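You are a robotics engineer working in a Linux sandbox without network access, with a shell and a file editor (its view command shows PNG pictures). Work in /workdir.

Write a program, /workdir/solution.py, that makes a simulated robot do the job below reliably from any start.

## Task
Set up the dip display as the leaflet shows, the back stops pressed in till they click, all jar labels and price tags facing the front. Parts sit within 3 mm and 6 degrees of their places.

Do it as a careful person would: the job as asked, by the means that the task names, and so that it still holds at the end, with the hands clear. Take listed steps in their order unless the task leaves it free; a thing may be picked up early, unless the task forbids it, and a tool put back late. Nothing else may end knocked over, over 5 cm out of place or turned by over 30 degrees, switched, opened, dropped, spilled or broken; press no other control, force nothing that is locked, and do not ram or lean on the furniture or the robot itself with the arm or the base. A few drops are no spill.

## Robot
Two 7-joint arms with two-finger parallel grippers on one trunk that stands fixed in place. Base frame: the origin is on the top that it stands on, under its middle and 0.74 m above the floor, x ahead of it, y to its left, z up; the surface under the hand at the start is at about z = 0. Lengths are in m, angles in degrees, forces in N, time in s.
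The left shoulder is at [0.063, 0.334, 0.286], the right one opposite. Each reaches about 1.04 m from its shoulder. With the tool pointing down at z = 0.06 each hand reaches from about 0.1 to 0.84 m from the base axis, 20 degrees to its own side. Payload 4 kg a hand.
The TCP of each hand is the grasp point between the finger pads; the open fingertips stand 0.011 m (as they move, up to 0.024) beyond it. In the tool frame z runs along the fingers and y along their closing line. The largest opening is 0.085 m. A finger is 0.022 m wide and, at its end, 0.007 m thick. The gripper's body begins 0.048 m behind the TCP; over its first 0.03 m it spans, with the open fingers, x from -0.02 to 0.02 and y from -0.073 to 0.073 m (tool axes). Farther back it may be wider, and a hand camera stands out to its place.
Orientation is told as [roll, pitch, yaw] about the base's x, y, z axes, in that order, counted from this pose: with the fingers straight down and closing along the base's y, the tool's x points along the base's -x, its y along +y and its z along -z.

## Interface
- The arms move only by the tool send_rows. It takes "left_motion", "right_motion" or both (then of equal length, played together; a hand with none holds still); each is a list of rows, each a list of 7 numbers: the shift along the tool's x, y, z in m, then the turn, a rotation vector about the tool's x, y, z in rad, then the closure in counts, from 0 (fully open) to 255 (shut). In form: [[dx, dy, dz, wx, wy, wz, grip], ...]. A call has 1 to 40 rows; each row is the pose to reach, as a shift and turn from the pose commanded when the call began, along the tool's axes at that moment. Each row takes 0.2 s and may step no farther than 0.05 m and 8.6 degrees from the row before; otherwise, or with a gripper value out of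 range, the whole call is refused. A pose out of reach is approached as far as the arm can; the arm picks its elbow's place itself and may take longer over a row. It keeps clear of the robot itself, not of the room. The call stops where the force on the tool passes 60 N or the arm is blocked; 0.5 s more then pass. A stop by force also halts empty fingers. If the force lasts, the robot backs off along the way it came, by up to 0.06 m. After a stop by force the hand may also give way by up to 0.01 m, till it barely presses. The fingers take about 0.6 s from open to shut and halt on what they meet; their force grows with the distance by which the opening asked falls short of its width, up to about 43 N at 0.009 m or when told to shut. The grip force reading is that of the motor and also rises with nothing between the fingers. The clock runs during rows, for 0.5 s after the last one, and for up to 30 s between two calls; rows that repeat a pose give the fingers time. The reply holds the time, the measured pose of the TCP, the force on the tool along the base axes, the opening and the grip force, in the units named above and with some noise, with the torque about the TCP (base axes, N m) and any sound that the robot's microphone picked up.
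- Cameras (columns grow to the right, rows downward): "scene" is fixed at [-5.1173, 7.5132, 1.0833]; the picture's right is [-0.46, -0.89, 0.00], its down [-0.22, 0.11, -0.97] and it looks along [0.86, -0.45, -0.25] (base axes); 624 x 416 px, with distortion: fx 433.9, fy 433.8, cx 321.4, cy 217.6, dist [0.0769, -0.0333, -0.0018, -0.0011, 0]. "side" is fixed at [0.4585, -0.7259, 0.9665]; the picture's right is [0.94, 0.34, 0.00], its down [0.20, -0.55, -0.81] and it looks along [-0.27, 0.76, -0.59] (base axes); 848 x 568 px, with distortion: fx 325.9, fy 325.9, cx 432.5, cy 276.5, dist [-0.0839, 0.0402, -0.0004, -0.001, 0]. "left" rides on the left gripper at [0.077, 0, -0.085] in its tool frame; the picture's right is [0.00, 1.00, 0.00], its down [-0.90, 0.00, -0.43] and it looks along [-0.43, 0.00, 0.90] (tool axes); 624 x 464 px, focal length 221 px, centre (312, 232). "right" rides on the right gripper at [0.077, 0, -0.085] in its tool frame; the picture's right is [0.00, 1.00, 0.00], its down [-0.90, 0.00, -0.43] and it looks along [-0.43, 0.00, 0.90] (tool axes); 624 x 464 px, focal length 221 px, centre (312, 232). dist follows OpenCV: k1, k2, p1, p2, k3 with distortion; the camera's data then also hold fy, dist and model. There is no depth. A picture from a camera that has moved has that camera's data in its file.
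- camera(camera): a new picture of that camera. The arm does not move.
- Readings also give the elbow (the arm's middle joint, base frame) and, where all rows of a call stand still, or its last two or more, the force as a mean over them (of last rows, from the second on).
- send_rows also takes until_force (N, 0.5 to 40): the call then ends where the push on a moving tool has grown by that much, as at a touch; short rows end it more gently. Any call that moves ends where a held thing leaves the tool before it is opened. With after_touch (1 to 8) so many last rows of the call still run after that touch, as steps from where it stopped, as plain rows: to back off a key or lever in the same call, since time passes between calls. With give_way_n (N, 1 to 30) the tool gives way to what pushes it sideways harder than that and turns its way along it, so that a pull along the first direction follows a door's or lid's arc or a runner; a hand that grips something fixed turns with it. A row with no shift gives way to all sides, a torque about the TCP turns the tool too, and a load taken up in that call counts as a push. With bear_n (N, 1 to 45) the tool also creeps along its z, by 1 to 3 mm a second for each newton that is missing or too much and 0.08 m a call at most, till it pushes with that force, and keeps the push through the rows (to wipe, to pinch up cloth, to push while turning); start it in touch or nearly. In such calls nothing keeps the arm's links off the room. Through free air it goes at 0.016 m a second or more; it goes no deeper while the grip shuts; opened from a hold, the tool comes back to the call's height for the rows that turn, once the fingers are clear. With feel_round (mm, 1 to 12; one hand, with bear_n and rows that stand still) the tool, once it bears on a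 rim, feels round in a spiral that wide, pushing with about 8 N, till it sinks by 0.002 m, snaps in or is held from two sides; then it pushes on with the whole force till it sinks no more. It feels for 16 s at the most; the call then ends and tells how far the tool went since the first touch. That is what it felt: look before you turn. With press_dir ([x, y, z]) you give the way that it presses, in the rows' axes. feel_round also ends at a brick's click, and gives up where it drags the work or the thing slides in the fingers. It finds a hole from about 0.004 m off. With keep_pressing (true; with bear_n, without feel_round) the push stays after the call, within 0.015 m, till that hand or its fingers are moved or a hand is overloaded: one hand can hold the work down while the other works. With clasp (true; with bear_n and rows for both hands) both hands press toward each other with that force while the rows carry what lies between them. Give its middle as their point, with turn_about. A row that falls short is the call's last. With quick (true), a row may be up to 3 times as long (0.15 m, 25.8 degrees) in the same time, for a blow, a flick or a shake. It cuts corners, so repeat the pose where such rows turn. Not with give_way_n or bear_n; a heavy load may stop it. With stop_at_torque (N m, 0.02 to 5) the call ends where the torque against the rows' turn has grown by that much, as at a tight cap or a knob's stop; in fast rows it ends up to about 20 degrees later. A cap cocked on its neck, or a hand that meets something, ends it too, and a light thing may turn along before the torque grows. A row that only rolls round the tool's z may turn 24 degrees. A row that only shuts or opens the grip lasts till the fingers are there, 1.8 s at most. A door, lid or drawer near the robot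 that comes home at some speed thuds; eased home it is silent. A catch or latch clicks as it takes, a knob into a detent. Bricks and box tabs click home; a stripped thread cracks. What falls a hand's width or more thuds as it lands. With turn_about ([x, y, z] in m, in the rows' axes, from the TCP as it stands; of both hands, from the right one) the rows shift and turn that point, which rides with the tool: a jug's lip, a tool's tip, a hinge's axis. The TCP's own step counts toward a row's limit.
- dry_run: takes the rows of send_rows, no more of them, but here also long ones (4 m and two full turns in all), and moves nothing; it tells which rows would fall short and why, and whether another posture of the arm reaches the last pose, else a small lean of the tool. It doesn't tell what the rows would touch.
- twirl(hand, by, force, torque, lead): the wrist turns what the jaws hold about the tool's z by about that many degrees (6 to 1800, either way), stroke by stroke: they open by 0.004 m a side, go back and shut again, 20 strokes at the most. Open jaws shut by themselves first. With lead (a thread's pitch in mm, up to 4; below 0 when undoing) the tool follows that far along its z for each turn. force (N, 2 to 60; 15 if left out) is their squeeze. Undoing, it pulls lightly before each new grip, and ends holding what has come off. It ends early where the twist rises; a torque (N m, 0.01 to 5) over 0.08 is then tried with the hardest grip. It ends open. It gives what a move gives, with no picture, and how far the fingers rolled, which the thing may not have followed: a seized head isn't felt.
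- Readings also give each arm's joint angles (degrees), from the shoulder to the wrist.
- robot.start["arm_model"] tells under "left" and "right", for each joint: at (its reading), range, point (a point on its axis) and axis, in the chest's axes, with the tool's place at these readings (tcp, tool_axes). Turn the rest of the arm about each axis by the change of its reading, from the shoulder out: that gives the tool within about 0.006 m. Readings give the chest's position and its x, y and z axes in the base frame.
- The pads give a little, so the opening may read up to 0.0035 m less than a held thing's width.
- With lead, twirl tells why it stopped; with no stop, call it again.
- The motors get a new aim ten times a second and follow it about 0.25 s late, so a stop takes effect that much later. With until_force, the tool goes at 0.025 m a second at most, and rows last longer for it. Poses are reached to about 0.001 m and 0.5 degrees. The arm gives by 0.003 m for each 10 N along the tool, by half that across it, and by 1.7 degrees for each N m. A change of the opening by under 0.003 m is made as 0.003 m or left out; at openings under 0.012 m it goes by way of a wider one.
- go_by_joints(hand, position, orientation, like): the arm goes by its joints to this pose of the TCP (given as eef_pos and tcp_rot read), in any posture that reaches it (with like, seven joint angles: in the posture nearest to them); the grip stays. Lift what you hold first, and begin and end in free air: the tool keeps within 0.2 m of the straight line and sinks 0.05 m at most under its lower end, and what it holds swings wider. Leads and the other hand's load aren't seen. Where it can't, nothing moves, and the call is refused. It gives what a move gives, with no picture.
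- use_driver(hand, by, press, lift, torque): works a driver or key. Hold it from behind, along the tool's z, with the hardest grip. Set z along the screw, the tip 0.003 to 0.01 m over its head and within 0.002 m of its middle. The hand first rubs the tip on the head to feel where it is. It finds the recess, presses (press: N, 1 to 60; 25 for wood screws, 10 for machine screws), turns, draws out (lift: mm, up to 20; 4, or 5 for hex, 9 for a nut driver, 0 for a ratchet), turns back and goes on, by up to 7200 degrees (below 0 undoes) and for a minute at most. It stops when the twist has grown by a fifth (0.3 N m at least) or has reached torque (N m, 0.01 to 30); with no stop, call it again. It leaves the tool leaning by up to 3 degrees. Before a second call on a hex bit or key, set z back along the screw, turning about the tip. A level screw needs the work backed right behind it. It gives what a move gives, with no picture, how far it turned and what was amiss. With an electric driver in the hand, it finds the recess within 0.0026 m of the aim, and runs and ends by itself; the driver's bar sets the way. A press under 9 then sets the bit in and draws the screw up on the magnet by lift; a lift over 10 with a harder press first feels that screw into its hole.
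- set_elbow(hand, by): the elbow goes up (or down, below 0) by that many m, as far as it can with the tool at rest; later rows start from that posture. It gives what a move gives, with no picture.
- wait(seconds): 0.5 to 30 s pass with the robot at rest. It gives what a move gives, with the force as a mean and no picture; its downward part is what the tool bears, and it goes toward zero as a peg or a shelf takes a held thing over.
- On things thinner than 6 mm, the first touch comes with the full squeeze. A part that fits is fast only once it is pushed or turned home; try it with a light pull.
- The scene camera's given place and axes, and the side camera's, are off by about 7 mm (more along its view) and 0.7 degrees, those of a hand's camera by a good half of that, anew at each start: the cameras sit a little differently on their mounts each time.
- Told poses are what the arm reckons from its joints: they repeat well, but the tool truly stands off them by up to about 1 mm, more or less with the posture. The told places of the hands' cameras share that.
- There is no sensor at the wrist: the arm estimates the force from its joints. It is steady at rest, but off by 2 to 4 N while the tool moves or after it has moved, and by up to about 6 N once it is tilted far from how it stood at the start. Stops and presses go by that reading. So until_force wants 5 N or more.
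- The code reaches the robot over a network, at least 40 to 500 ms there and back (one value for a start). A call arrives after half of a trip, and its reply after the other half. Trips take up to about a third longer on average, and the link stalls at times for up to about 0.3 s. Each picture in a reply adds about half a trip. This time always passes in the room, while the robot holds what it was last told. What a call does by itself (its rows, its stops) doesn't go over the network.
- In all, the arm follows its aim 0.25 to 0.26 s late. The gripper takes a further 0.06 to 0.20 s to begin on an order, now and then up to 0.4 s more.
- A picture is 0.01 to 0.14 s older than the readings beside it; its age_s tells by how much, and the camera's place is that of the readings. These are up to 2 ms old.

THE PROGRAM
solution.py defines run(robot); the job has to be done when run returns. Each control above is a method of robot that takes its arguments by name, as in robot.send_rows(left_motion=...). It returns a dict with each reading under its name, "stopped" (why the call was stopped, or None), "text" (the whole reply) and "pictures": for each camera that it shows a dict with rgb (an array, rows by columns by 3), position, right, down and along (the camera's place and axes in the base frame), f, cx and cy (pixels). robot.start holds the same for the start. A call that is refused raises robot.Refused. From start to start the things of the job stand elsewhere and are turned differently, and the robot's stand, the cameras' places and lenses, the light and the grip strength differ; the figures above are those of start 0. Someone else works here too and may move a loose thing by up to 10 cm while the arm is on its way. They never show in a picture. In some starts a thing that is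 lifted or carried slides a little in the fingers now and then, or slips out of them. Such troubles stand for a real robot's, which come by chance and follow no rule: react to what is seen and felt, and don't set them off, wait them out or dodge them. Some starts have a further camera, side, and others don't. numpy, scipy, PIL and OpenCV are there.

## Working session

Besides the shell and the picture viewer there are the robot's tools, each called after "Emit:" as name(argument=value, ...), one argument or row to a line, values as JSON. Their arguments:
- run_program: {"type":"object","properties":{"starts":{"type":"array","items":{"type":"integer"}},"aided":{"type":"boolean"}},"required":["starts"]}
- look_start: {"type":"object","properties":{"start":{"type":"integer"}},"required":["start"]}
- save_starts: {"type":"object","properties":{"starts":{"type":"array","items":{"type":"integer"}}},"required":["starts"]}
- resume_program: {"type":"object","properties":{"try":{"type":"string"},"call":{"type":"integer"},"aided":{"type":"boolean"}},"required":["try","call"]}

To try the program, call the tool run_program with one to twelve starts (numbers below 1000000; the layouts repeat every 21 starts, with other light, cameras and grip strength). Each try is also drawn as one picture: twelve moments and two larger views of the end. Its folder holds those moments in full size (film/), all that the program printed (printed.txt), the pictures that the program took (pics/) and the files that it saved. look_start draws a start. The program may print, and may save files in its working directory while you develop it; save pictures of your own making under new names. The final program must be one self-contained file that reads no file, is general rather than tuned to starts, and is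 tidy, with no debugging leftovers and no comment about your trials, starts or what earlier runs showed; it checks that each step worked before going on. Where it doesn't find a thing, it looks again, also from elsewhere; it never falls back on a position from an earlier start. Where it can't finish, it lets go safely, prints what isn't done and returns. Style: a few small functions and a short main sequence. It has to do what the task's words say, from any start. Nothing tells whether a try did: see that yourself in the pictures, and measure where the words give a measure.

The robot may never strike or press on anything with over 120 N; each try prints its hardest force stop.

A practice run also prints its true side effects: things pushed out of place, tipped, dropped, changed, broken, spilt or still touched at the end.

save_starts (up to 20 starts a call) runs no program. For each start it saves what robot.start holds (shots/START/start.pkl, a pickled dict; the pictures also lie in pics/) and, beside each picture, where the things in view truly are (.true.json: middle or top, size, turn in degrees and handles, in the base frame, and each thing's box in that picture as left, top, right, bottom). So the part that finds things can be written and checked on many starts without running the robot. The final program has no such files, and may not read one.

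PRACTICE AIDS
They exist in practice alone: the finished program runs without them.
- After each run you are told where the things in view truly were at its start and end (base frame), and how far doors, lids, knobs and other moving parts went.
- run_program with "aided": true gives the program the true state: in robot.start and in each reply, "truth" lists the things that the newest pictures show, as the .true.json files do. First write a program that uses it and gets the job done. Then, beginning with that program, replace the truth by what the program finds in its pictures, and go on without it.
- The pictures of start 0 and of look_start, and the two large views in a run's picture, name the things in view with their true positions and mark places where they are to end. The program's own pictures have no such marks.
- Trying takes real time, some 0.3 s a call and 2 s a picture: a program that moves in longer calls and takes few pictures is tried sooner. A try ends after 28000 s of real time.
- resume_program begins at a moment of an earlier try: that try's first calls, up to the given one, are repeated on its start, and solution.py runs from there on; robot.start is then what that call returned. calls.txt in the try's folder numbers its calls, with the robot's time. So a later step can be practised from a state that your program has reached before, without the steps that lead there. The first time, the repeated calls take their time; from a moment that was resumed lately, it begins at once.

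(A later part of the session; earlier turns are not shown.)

View /workdir/m1.png

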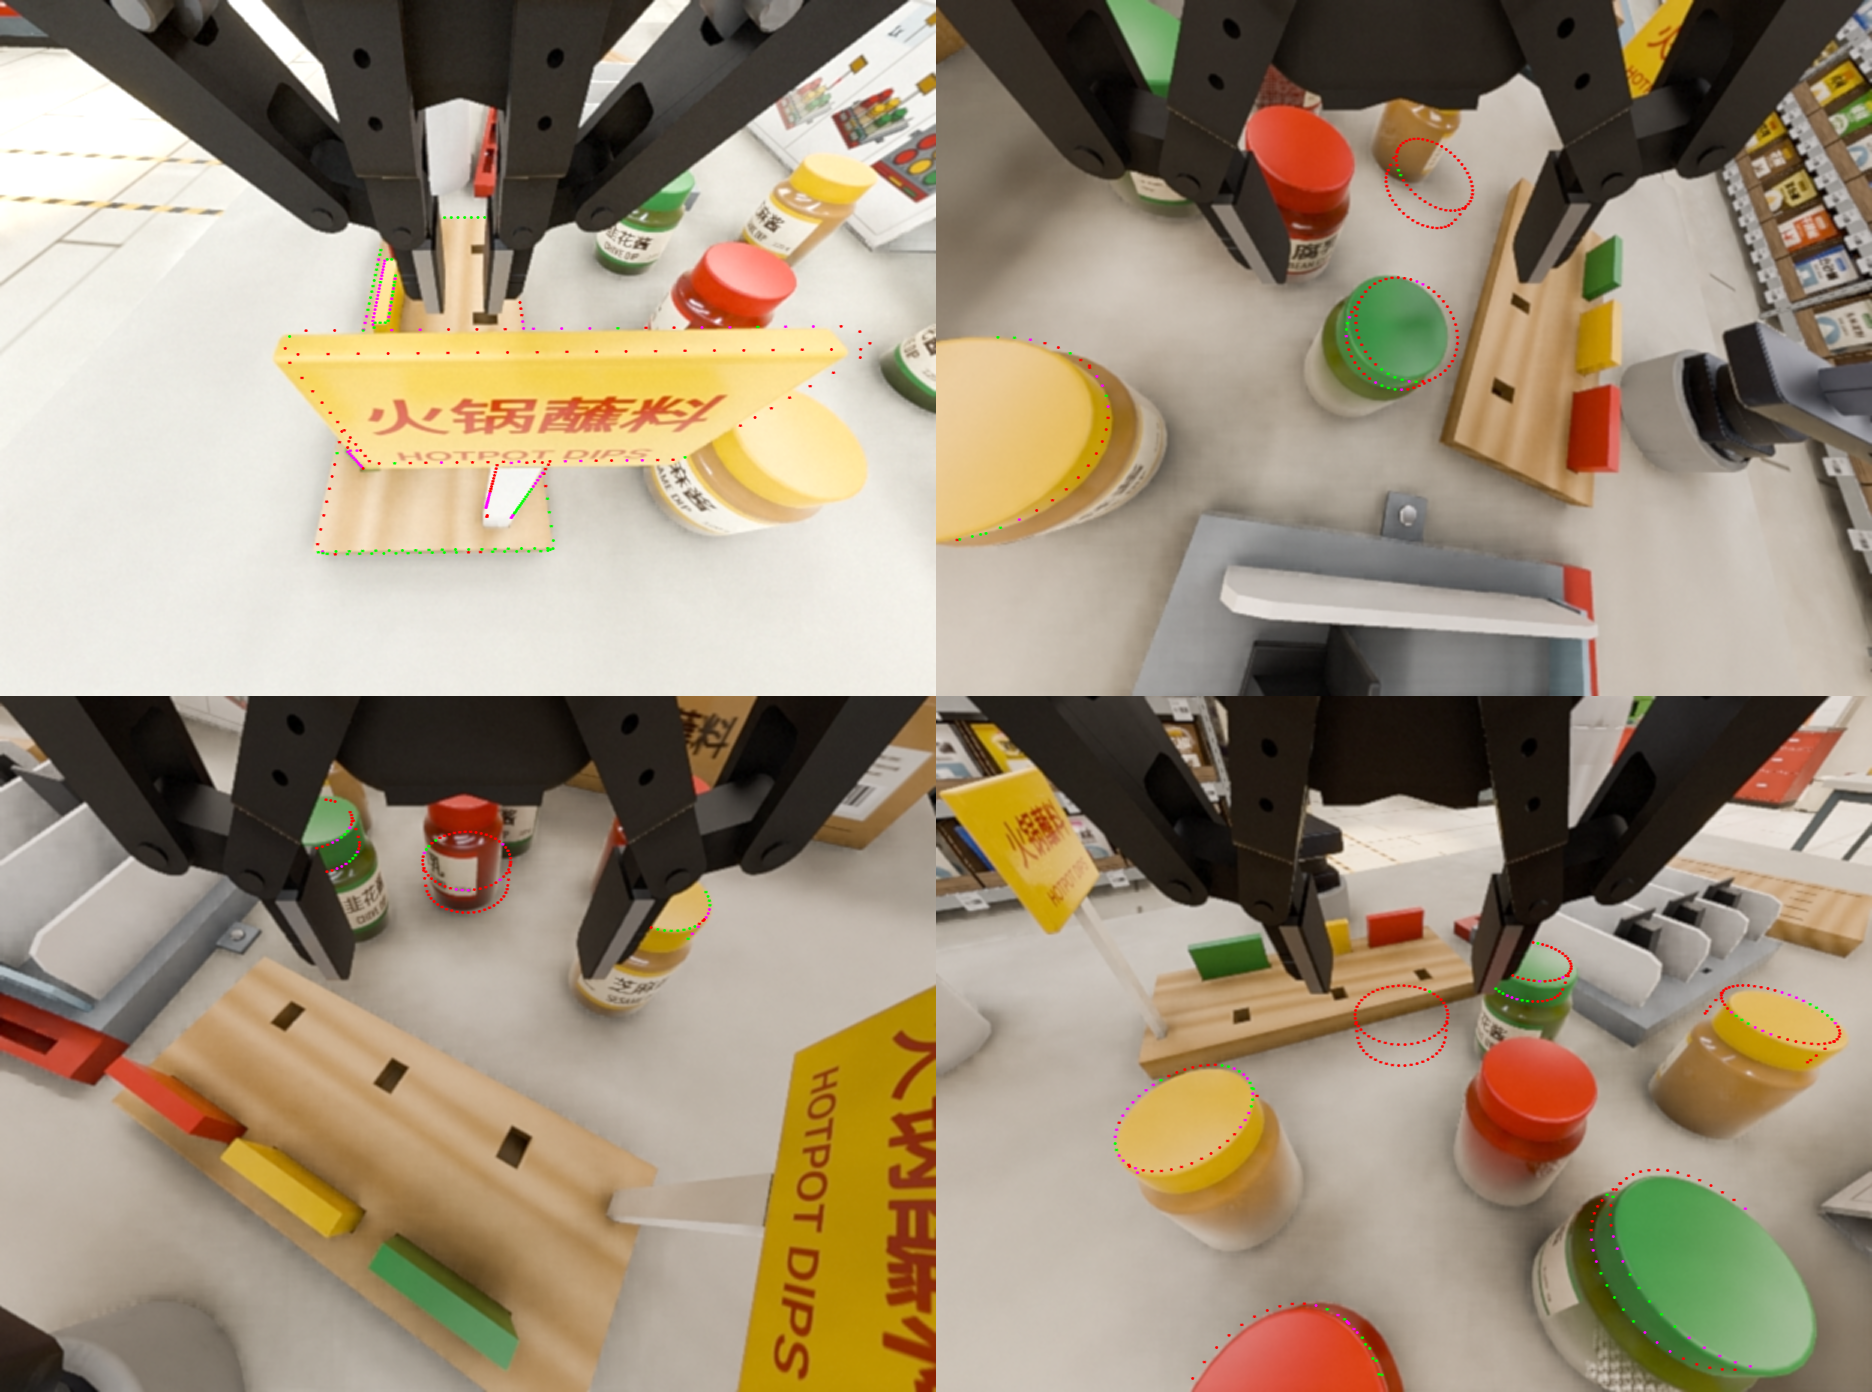

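```bash
cd /workdir; ls; wc -l src/*.py; cat src/a_geom.py src/b_arm.py
```

```text
__pycache__
built.py
dev.py
ed.py
edge.py
fitbase.py
kin.py
lib0.py
m1.png
m2.png
meas1.py
meas2.py
mk.py
mount0R.pkl
o1.txt
o2.txt
pics
runs
shots
solution.py
src
start0
t1.py
t10.py
t11.py
t12.py
t13.py
t14.py
t2.py
t3.py
t4.py
t5.py
t6.py
t7.py
t8.py
t9.py
tail_log.py
tail_survey.py
tools.py
worlds.pkl
  304 src/a_geom.py
  216 src/b_arm.py
  257 src/c_see.py
  152 src/d_plan.py
  118 src/e_room.py
  145 src/f_work.py
 1192 total
import functools
import itertools

import cv2
import numpy as np
from scipy.ndimage import maximum_filter
from scipy.optimize import least_squares
from scipy.spatial import ConvexHull
from scipy.spatial.transform import Rotation

MM = 0.001
X, Y, Z = np.eye(3)


class Trouble(Exception):
    """A step did not work."""


# ---------------------------------------------------------------- poses

def pose(place=(0, 0, 0), turn=(0, 0, 0)):
    """4 x 4 pose from a place and a rotation matrix, or a rotation vector in degrees."""
    out = np.eye(4)
    out[:3, :3] = turn if np.ndim(turn) == 2 else cv2.Rodrigues(np.radians(np.array(turn, float)))[0]
    out[:3, 3] = place
    return out


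def inv(a):
    return pose(-a[:3, :3].T @ a[:3, 3], a[:3, :3].T)


def apply(a, points):
    return np.asarray(points) @ a[:3, :3].T + a[:3, 3]


def shifted(a, by):
    return pose(a[:3, 3] + by, a[:3, :3])


def twist(a):
    """Shift and rotation vector (rad) of a pose."""
    return np.r_[a[:3, 3], cv2.Rodrigues(a[:3, :3].copy())[0].ravel()]


def untwist(six):
    return pose(six[:3], np.degrees(six[3:]))


def at_mm(x, y, z, yaw=0):
    return pose(np.array([x, y, z]) * MM, Z * yaw)


def apart(a, b):
    """Distance and angle (degrees) between two poses."""
    six = twist(inv(a) @ b)
    return np.linalg.norm(six[:3]), np.degrees(np.linalg.norm(six[3:]))


def unit(v):
    return v / np.linalg.norm(v, axis=-1, keepdims=True)


def heading(degrees):
    return np.array([np.cos(np.radians(degrees)), np.sin(np.radians(degrees)), 0])


def angle(a, b):
    return np.degrees(np.arccos(max(-1, min(1, a @ b / np.sqrt((a @ a) * (b @ b))))))


def frame(place, z, y):
    """The pose with this z axis and its y axis as near to `y` as can be."""
    z = unit(z)
    x = unit(np.cross(y, z))
    return pose(place, np.stack([x, np.cross(z, x), z], 1))


def yaw_of(a):
    return np.degrees(np.arctan2(a[1, 0], a[0, 0]))


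# ---------------------------------------------------------------- shapes (mm; x to the back, z up)

TINTS = dict(table=(186, 178, 166), grey=(150, 157, 164), hole=(25, 25, 25), wood=(182, 138, 84),
             white=(222, 218, 212), black=(48, 46, 46), blue=(140, 166, 182), rail=(190, 50, 42), groove=(70, 10, 8),
             red=(205, 58, 48), yellow=(222, 176, 70), green=(72, 150, 84), label=(215, 200, 175))
FILLINGS = dict(red=(110, 30, 22), yellow=(165, 115, 55), green=(60, 72, 28))


LANES = dict(red=68, yellow=0, green=-68)
# The leaflet's steps: each part's kind, colour and pose on the base.
STEPS = [[('divider', None, at_mm(0, y, 8)) for y in (-102, -34, 34, 102)],
         [('stop', None, at_mm(47, y, 8)) for y in LANES.values()],
         [('fence', None, at_mm(-87, 0, 6))],
         [('jar', colour, at_mm(1.5, y, 20)) for colour, y in LANES.items()],
         [('jar', colour, at_mm(-55.5, y, 20)) for colour, y in LANES.items()],
         [('tag', colour, at_mm(-114, y, 4)) for colour, y in LANES.items()],
         [('flag', None, at_mm(80, 0, 5))]]
SEATS = dict(base=sum(STEPS, []),
             rack=[('divider', None, at_mm(0, y, 8)) for y in (-72, -36, 0, 36)] + [('fence', None, at_mm(0, 72, 6, 90))],
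             board=[('stop', None, at_mm(30, y, 6)) for y in (85, 10, -65)] + [('flag', None, at_mm(30, -115, 5, 90))]
             + [('tag', colour, at_mm(-35, y, 5)) for colour, y in zip(LANES, (85, 10, -65))])


class Solid:
    """A convex piece: its planes and points along its edges. One without a tint only blocks the view."""

    def __init__(self, corners, tint=None, spacing=4):
        corners = np.array(corners, float) * MM
        self.crisp = isinstance(tint, str) and tint != 'table'
        hull = ConvexHull(corners)
        _, first, face = np.unique(hull.equations.round(6) + 0.0, axis=0, return_index=True, return_inverse=True)
        self.planes = hull.equations[first]
        self.tint = np.array(TINTS.get(tint, tint) if tint else [np.nan] * 3, float)
        self.corners = corners[hull.vertices]
        points, along, faces = [], [], []
        for i, k in itertools.product(range(len(face)), range(3)):
            if face[i] < face[hull.neighbors[i, k]]:
                a, b = corners[np.delete(hull.simplices[i], k)]
                n = max(2, round(np.linalg.norm(b - a) / MM / spacing))
                points += [a + (b - a) * (j + 0.5) / n for j in range(n)]
                along += [unit(b - a)] * n
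                faces += [(face[i], face[hull.neighbors[i, k]])] * n
        self.points, self.along, self.faces = np.array(points), np.array(along), np.array(faces)


def span(size):
    return (-size, size) if np.isscalar(size) else size


def box(x, y, z, tint=None, spacing=4):
    """A box over three ranges; a single number stands for plus and minus that."""
    return Solid(list(itertools.product(span(x), span(y), span(z))), tint, spacing)


def slab(outline, half, tint):
    """An outline in x and z, as thick as 2 * half along y."""
    return Solid([(x, y, z) for x, z in outline for y in (-half, half)], tint)


def turned(profile, tint=None, sides=24, spacing=4):
    """A round solid from (radius, z) pairs."""
    return Solid([heading(360 * k / sides) * r + Z * z for r, z in profile for k in range(sides)], tint, spacing)


def slot(x, y, top, dx, dy, tint='hole'):
    return box((x - dx, x + dx), (y - dy, y + dy), (top - 0.5, top + 0.02), tint, 3)


@functools.cache
def shape(kind, colour=None):
    if kind == 'divider':
        outline = [(s * x, z) for s in (-1, 1) for x, z in ((80, 12), (80, 38), (76, 48), (66, 52))]
        return [slab(outline, 2, 'white')] + [box((x - 10, x + 10), 2, (0, 12), 'white') for x in (-55, 55)]
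    if kind == 'stop':
        return [box((-16, -13), 21.8, (12, 62), 'black', 3), box((-13, 15.5), 14, (12, 17), 'black', 3),
                slab([(-13, 17), (14, 17), (2, 54), (-13, 54)], 6, 'black'), box(8, 5, (0, 12), 'black', 3)]
    if kind == 'fence':
        return [box(2, 104, (0, 34), 'blue')]
    if kind == 'tag':
        return [box(4.5, 28, (0, 42), colour, 3)]
    if kind == 'flag':
        return [box(2, 40, (105, 155), 'yellow'), box(2.3, 6, (0, 105), 'white')]
    if kind == 'jar':
        return [turned([(23, 60), (23, 74)], colour),
                turned([(25, 0), (27, 3), (27, 50), (21, 60)], FILLINGS[colour])]
    if kind == 'base':
        return ([box(96, 120, (0, 20), 'grey', 6), box((-125, -96), 120, (0, 15), 'rail', 6),
                 slot(-87, 0, 20, 2.2, 104.2), slot(80, 0, 20, 2.6, 6.1)]
                + [slot(x, y, 20, 10.2, 2.2) for x in (-55, 55) for y in (-102, -34, 34, 102)]
                + [slot(47, y, 20, 8.2, 5.2) for y in (-68, 0, 68)]
                + [slot(-114, y, 15, 4.9, 28.4, 'groove') for y in (-68, 0, 68)]
                + [box(12, y, (0, 5)) for y in ((120, 142), (-142, -120))])
    if kind == 'rack':
        return [box(115, 90, (0, 20), 'wood', 6)]
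    if kind == 'board':
        return [box(55, 130, (0, 18), 'wood', 6)]
    if kind == 'table':
        return [box((-150, 700), 1200, (-30, 0), 'table', 500)]
    if kind == 'backdrop':
        leaflet = [(200, 0), (460, 0), (460, 290), (335, 290)]
        return [box((245, 460), 900, (0, 135), None, 500), box((450, 500), 900, (0, 900), None, 500),
                Solid([(x, y, z) for x, z in leaflet for y in (-260, 260)], None, 500)]
    if kind == 'unknown':
        return [box(900, 1200, (0, 165), None, 900)]
    if kind == 'trunk':
        mast = [(x + a, b, z) for x, z in ((0, 0), (-170, 800)) for a in (-40, 30) for b in (-25, 25)]
        return [turned([(58, 0), (58, 50)], None, 12, 20), Solid(mast, None, 20)]
    if kind == 'column':
        return [turned([(52, -286), (52, 55)], None, 24, 40)]
    if kind == 'link':
        return [turned([(50, -40), (50, 420)], None, 8, 30)]
    raise KeyError(kind)


def knuckle(gap):
    """Place (y, z in mm) of the joint behind a finger pad at this opening."""
    y = gap / MM / 2 + 7.5
    return y, np.sqrt(57.5 ** 2 - (y - 13.2) ** 2) - 77.3


def tip(gap):
    """How far the fingertips stand beyond the TCP."""
    return (knuckle(gap)[1] + 44.5) * MM


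@functools.cache
def gripper(gap_mm):
    """The gripper's solids in the tool frame, the two pads first."""
    y, z = knuckle(gap_mm * MM)
    swing = np.arctan2(37, 44) - np.arctan2(y - 13.2, z + 77.3) - np.arctan2(6.1, 31.5)
    crank = 30.6 + 32.1 * np.cos(swing), 32.1 * np.sin(swing) - 83.3

    def link(side, *joints):
        return Solid([(s * half, side * (a + r * np.cos(t)), b + r * np.sin(t)) for (a, b), r, half in joints
                      for s in (-1, 1) for t in np.arange(8) * np.pi / 4])

    def block(side, half, ys, zs):
        return box(half, sorted(side * (y + v) for v in ys), [z + v for v in zs])

    solids = [block(s, 11, (-7.5, -1), (7, 44.5)) for s in (-1, 1)]
    for s in (-1, 1):
        solids += [block(s, 7.5, (-1, 5.5), (0, 38.5)),
                   link(s, ((y, z), 6, 13.5), ((y + 18, z - 6.5), 6, 13.5)),
                   link(s, ((y + 18, z - 6.5), 6, 13.5), (crank, 7, 13.5)),
                   link(s, ((y, z), 6, 14.5), ((13.2, -77.3), 7, 19.5)),
                   link(s, (crank, 7, 13.5), ((30.6, -83.3), 9, 13.5))]
    palm = [(a * x, b * v, w) for x, v, w in ((12, 20, -48), (30, 42, -80), (38, 42, -105), (38, 42, -142))
            for a in (-1, 1) for b in (-1, 1)]
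    return solids + [Solid(palm, spacing=8), box((-56, -30), 20, (-128, -80), spacing=8),
                     box((30, 80), 42, (-185, -135), spacing=10), turned([(46, -310), (42, -142)], None, 8, 15),
                     Solid([(x, v, w) for x, w in ((40, -130), (40, -110), (62, -90), (88, -79), (99, -102), (80, -122))
                            for v in (-22, 22)], spacing=8)]


class Body:
    """A thing in the room: its solids, where it is believed to be, and the holder that it stands in."""

    def __init__(self, kind, where, colour=None, solids=None):
        self.kind, self.pose, self.colour = kind, where, colour
        self.solids = solids or shape(kind, colour)
        self.holder, self.seated = None, False

    def __str__(self):
        return f'{self.colour} {self.kind}' if self.colour else self.kind

    def at(self, where):
        return Body(self.kind, where, self.colour, self.solids)


class Scene:
    """The solids of some bodies in the base frame, for clearances and lines of sight."""

    def __init__(self, bodies):
        self.solids = [s for b in bodies for s in b.solids]
        poses = [b.pose for b in bodies for _ in b.solids]
        self.planes = [s.planes @ inv(p) for s, p in zip(self.solids, poses)]
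        corners = [apply(p, s.corners) for s, p in zip(self.solids, poses)]
        self.low, self.high = np.array([c.min(0) for c in corners]), np.array([c.max(0) for c in corners])
        self.owners = [b for b in bodies for _ in b.solids]
        self.skin = np.vstack(corners + [apply(p, s.points) for s, p in zip(self.solids, poses)])

    def distance(self, points, most):
        """The least distance of the points from any solid, capped at `most`."""
        near = ((self.low < points.max(0) + most) & (self.high > points.min(0) - most)).all(1)
        for i in np.flatnonzero(near):
            close = points[((points > self.low[i] - most) & (points < self.high[i] + most)).all(1)]
            if len(close):
                most = min(most, (close @ self.planes[i][:, :3].T + self.planes[i][:, 3]).max(1).min())
            if most < 0:
                break
        return most

    def clearance(self, moving, where, most=0.02):
        """The gap between these solids and those of another scene at a pose, capped at `most`."""
        skin = apply(where, moving.skin)
        most = self.distance(skin, most)
        near = self.skin[((self.skin > skin.min(0) - most) & (self.skin < skin.max(0) + most)).all(1)]
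        return moving.distance(apply(inv(where), near), most) if len(near) and most > 0 else most

    def cast(self, eye, rays, skip=None):
        """For unit rays: distance to the first solid met, its index and its shaded tint."""
        depth, hit, tints = np.full(len(rays), np.inf), np.full(len(rays), -1), np.full((len(rays), 3), np.nan)
        middle, radius = (self.low + self.high) / 2 - eye, np.linalg.norm(self.high - self.low, axis=1) / 2
        within = (rays @ middle.T) ** 2 >= (middle ** 2).sum(1) - radius ** 2
        if skip is not None:
            within[np.arange(len(rays)), skip] = False
        for i in np.flatnonzero(within.any(0)):
            rows, planes = np.flatnonzero(within[:, i]), self.planes[i]
            slope = rays[rows] @ planes[:, :3].T + 1e-12
            t = -(planes[:, :3] @ eye + planes[:, 3]) / slope
            entry = np.where(slope < 0, t, -np.inf)
            first = entry.max(1)
            met = (first < np.where(slope > 0, t, np.inf).min(1)) & (first > 0.01) & (first < depth[rows])
            rows = rows[met]
            depth[rows], hit[rows] = first[met], i
            tints[rows] = shaded(self.solids[i].tint, planes[entry.argmax(1)[met], :3])
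        return depth, hit, tints


def shaded(tint, normals):
    """The light comes from above: faces that look up are the brightest."""
    return tint * (0.72 + 0.28 * normals[..., 2:3])


# ---------------------------------------------------------------- arms

DOWN = np.diag([1., -1, -1])
LENS = frame([0.077, 0, -0.085], np.array([-0.4307, 0, 0.9025]), np.array([-0.9025, 0, -0.4307]))
WIDEST = 0.085


@functools.cache
def bare_hand(gap_mm):
    return Scene([Body('hand', pose(), solids=gripper(gap_mm))])


def line(start, goal, step=0.04):
    """Poses along the straight way to a goal, as far apart as rows may be."""
    far, turn = apart(start, goal)
    n = int(np.ceil(max(far / step, turn / 8) - 1e-6))
    return [start @ untwist(twist(inv(start) @ goal) * k / n) for k in range(1, n + 1)]


class Arm:
    """One arm: its readings, what it can reach, and its moves."""

    def __init__(self, robot, name):
        model = robot.start['arm_model'][name]
        points = np.vstack([model['point'], model['tcp']]) + robot.start['chest position']
        self.robot, self.name, self.sense = robot, name, np.sign(model['axis'][0][2])
        self.shoulder = np.r_[points[0, :2], points[1, 2]]
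        self.upper, self.fore, self.length = (np.linalg.norm(points[i] - points[i + 2]) for i in (1, 3, 5))
        self.rest = self.unchart([70 * np.sign(self.shoulder[1]), 0.36, 0.34, 0, 0, 0])
        self.mount, self.gain = np.eye(4), np.ones(3, np.float32)
        self.closure, self.held, self.grasp, self.clicked = 0, None, None, False
        self.read(robot.start)

    def read(self, reply):
        turn = Rotation.from_euler('xyz', reply[f'{self.name}_tcp_rot'], degrees=True).as_matrix()
        self.pose = pose(reply[f'{self.name}_eef_pos'], turn @ np.diag([-1., 1, -1]))
        self.gap, self.joints = reply[f'{self.name}_finger_gap'], reply[f'{self.name}_joint angles']
        self.force, self.elbow = np.array(reply[f'{self.name}_ft_force']), np.array(reply[f'{self.name}_elbow'])
        self.clicked = self.clicked or any(sound in reply['text'] for sound in ('snap', 'click'))
        if self.held:
            self.held.pose = self.pose @ inv(self.grasp)
        return reply

    @property
    def idle(self):
        return apart(self.pose, self.rest)[0] < 0.02

    def wrist(self, tool):
        return tool[:3, 3] - self.length * tool[:3, 2]

    def bodies(self):
        """The hand and the two long links, as they stand now."""
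        links = [Body('link', frame(a, b - a, np.cross(b - a, [0.1, 0.2, 1])))
                 for a, b in ((self.shoulder, self.elbow), (self.elbow, self.wrist(self.pose)))]
        return [Body('hand', self.pose, solids=gripper(round(self.gap / MM)))] + links

    def load(self):
        """The hand with what it holds, in the tool frame."""
        hand = Body('hand', pose(), solids=gripper(round(self.gap / MM)))
        return Scene([hand] + ([self.held.at(inv(self.grasp))] if self.held else []))

    def chart(self, tool):
        """A tool pose as the wrist's bearing and distance, the TCP's height, and the tool's lean and spin."""
        out = self.wrist(tool) - self.shoulder
        bearing = np.degrees(np.arctan2(out[1], out[0]))
        local = pose(turn=-Z * bearing) @ tool
        lean = np.cross(-Z, local[:3, 2])
        lean *= angle(-Z, local[:3, 2]) / max(np.linalg.norm(lean), 1e-9)
        return np.array([bearing, np.hypot(*out[:2]), tool[2, 3], *lean[:2], yaw_of(pose(turn=-lean) @ local)])

    def unchart(self, chart):
        bearing, radius, height, lean_x, lean_y, spin = chart
        tool = pose(turn=Z * bearing) @ pose(turn=[lean_x, lean_y, 0]) @ pose(turn=Z * spin) @ pose(turn=DOWN)
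        tool[:3, 3] = self.shoulder + heading(bearing) * radius + self.length * tool[:3, 2]
        tool[2, 3] = height
        return tool

    def posture(self, tool):
        """Joint angles and elbow place for a tool pose with the elbow up; None if it is out of reach."""
        out = self.wrist(tool) - self.shoulder
        far = np.linalg.norm(out)
        if not 0.25 < far < 0.72:
            return None
        bend = np.degrees(np.arccos((far ** 2 - self.upper ** 2 - self.fore ** 2) / (2 * self.upper * self.fore)))
        lift = np.degrees(np.arccos((far ** 2 + self.upper ** 2 - self.fore ** 2) / (2 * self.upper * far)))
        bearing, tilt = np.degrees(np.arctan2(out[1], out[0])), angle(out, Z) - lift
        hand = (pose(turn=-Y * (tilt + bend)) @ pose(turn=-Z * bearing) @ tool)[:3, :3]
        roll, flex, spin = np.degrees(np.arctan2(hand[1, 2], hand[0, 2])), angle(hand[:, 2], Z), \
            np.degrees(np.arctan2(-hand[2, 1], hand[2, 0]))
        elbow = self.shoulder + self.upper * (np.sin(np.radians(tilt)) * heading(bearing) + np.cos(np.radians(tilt)) * Z)
        return [self.sense * bearing, tilt, 0, bend, -self.sense * roll, flex, -self.sense * spin], elbow

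    def strain(self, tool):
        """How awkward a tool pose is: about 0 if easy, inf if out of reach."""
        posture = self.posture(tool)
        if posture is None:
            return np.inf
        _, _, _, bend, roll, flex, spin = np.abs(posture[0])
        over = np.array([(bend - 125) / 18.7, (42 - bend) / 20, (flex - 95) / 17, (30 - flex) / 30, (roll - 60) / 60,
                         (spin - 125) / 42, (abs(self.chart(tool)[5]) - 125) / 42]).clip(0)
        return np.inf if over.max() > 1 else (over ** 2).sum() + max(0, 80 - bend) / 100

    def links_clear(self, tool, scene):
        """Whether the elbow and the forearm keep off the scene."""
        posture = self.posture(tool)
        return posture is None or scene.distance(np.linspace(posture[1], self.wrist(tool), 8), 0.07) > 0.06

    def rows(self, path):
        """Rows along a path; their turns go on past half a turn."""
        rows, turn = [], np.zeros(3)
        for six in (twist(inv(self.pose) @ p) for p in path):
            turns = six[3:], six[3:] - 2 * np.pi * unit(six[3:] + 1e-12)
            turn = min(turns, key=lambda t: np.linalg.norm(t - turn))
            rows.append([*six[:3].tolist(), *turn.tolist(), self.closure])
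        return rows

    def can_follow(self, path):
        reply = self.robot.dry_run(**{f'{self.name}_motion': self.rows(path)})
        return 'fall short' not in reply['text']

    def send(self, path, **options):
        return self.read(self.robot.send_rows(**{f'{self.name}_motion': self.rows(path)}, **options))

    def move(self, goal, step=0.04):
        self.follow(line(self.pose, goal, step))

    def follow(self, path):
        for first in range(0, len(path), 20):
            piece = path[first:first + 20]
            reply = self.send(piece)
            far, turn = apart(self.pose, piece[-1])
            if reply['stopped'] or far > 0.008 or turn > 3:
                raise Trouble(f'the {self.name} hand did not get through: {reply["stopped"] or "out of reach"}')

    def settle(self, goal):
        """Move to a goal and take out what the arm falls short."""
        for _ in range(3):
            self.move(goal)
            far, turn = apart(self.pose, goal)
            if far < 0.00025 and turn < 0.2:
                break

    def nudge(self, by):
        """Shift the commanded pose, which differs from the measured one while the tool bears on something."""
        return self.send(line(self.pose, shifted(self.pose, by)) or [self.pose])

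    def probe(self, goal, force):
        """Go slowly toward a goal till the tool meets this force; how far short it ended."""
        stopped = self.send(line(self.pose, goal, 0.005) or [goal], until_force=force)['stopped']
        short = apart(self.pose, goal)[0]
        if short > 0.002 and not stopped:
            self.nudge(self.pose[:3, 3] - goal[:3, 3])
        return short

    def fingers(self, gap):
        closure = int(np.clip(round(255 * (1 - gap / WIDEST)), 0, 255))
        if closure != self.closure:
            self.closure = closure
            self.send([self.pose] * 2)

    def raise_elbow(self):
        """Plans count on the elbow being up, and rows let it wander."""
        posture = self.posture(self.pose)
        if posture and posture[1][2] - self.elbow[2] > 0.015:
            self.read(self.robot.set_elbow(hand=self.name, by=float(posture[1][2] - self.elbow[2])))

    def arc(self, start, goal, bulge):
        """Poses from start to goal round the shoulder, turning the way that the last joint allows."""
        a, b = self.chart(start), self.chart(goal)
        wound = self.sense * (self.joints[6] + self.joints[4] * np.cos(np.radians(self.joints[5])))
        a[5] += 360 * round((wound - a[5]) / 360)

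        def poses(n):
            return [self.unchart(a + (b - a) * t + np.eye(6)[1] * bulge * 4 * t * (1 - t))
                    for t in np.linspace(0, 1, n + 1)]

        longest = max(max(apart(p, q) / np.array([0.035, 7])) for p, q in itertools.pairwise(poses(8)))
        return poses(int(8 * longest) + 1)

    def travel(self, goal, things, robot):
        """Rise, cross over at the least height that clears the things and the robot, and come down to the goal."""
        self.raise_elbow()
        load = self.load()
        near = min(robot.clearance(load, p, 0.01) for p in (self.pose, goal)) - 0.004
        if apart(self.pose, goal)[0] < 0.012 and apart(self.pose, goal)[1] < 5:
            return self.move(goal)
        for bulge in (0, -0.07, 0.07):
            for height in min(self.pose[2, 3], goal[2, 3]) + np.r_[0:0.2:0.02, 0.2:0.31:0.05]:
                start, end = (shifted(p, Z * max(0, height - p[2, 3])) for p in (self.pose, goal))
                path = self.arc(start, end, bulge)
                if all(things.clearance(load, p) > 0.015 and robot.clearance(load, p, 0.01) > near
                       and self.links_clear(p, things) for p in path):
                    if self.can_follow(path[::len(path) // 30 + 1] + [end, goal]):
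                        for leg in (line(self.pose, start), path[1:], line(end, goal)):
                            self.follow(leg)
                        return None
                    break
        return self.swing(goal)

    def swing(self, goal):
        """Change the arm's posture high above the table, then come down to the goal."""
        high = 0.36 if self.held else 0.3
        self.move(shifted(self.pose, Z * max(0, high - 0.06 - self.pose[2, 3])))
        above = next((p for p in (shifted(goal, Z * max(0, h - goal[2, 3])) for h in (high, 0.25, 0.2))
                      if self.posture(p)), None)
        if above is None:
            raise Trouble(f'the {self.name} hand finds no way')
        turn = Rotation.from_matrix(above[:3, :3] @ np.diag([-1., 1, -1])).as_euler('xyz', degrees=True)
        try:
            self.read(self.robot.go_by_joints(hand=self.name, position=above[:3, 3].tolist(), orientation=turn.tolist(),
                                              like=[float(q) for q in self.posture(above)[0]]))
        except self.robot.Refused as why:
            raise Trouble(f'the {self.name} hand finds no way: {why}')
        self.move(goal)
```

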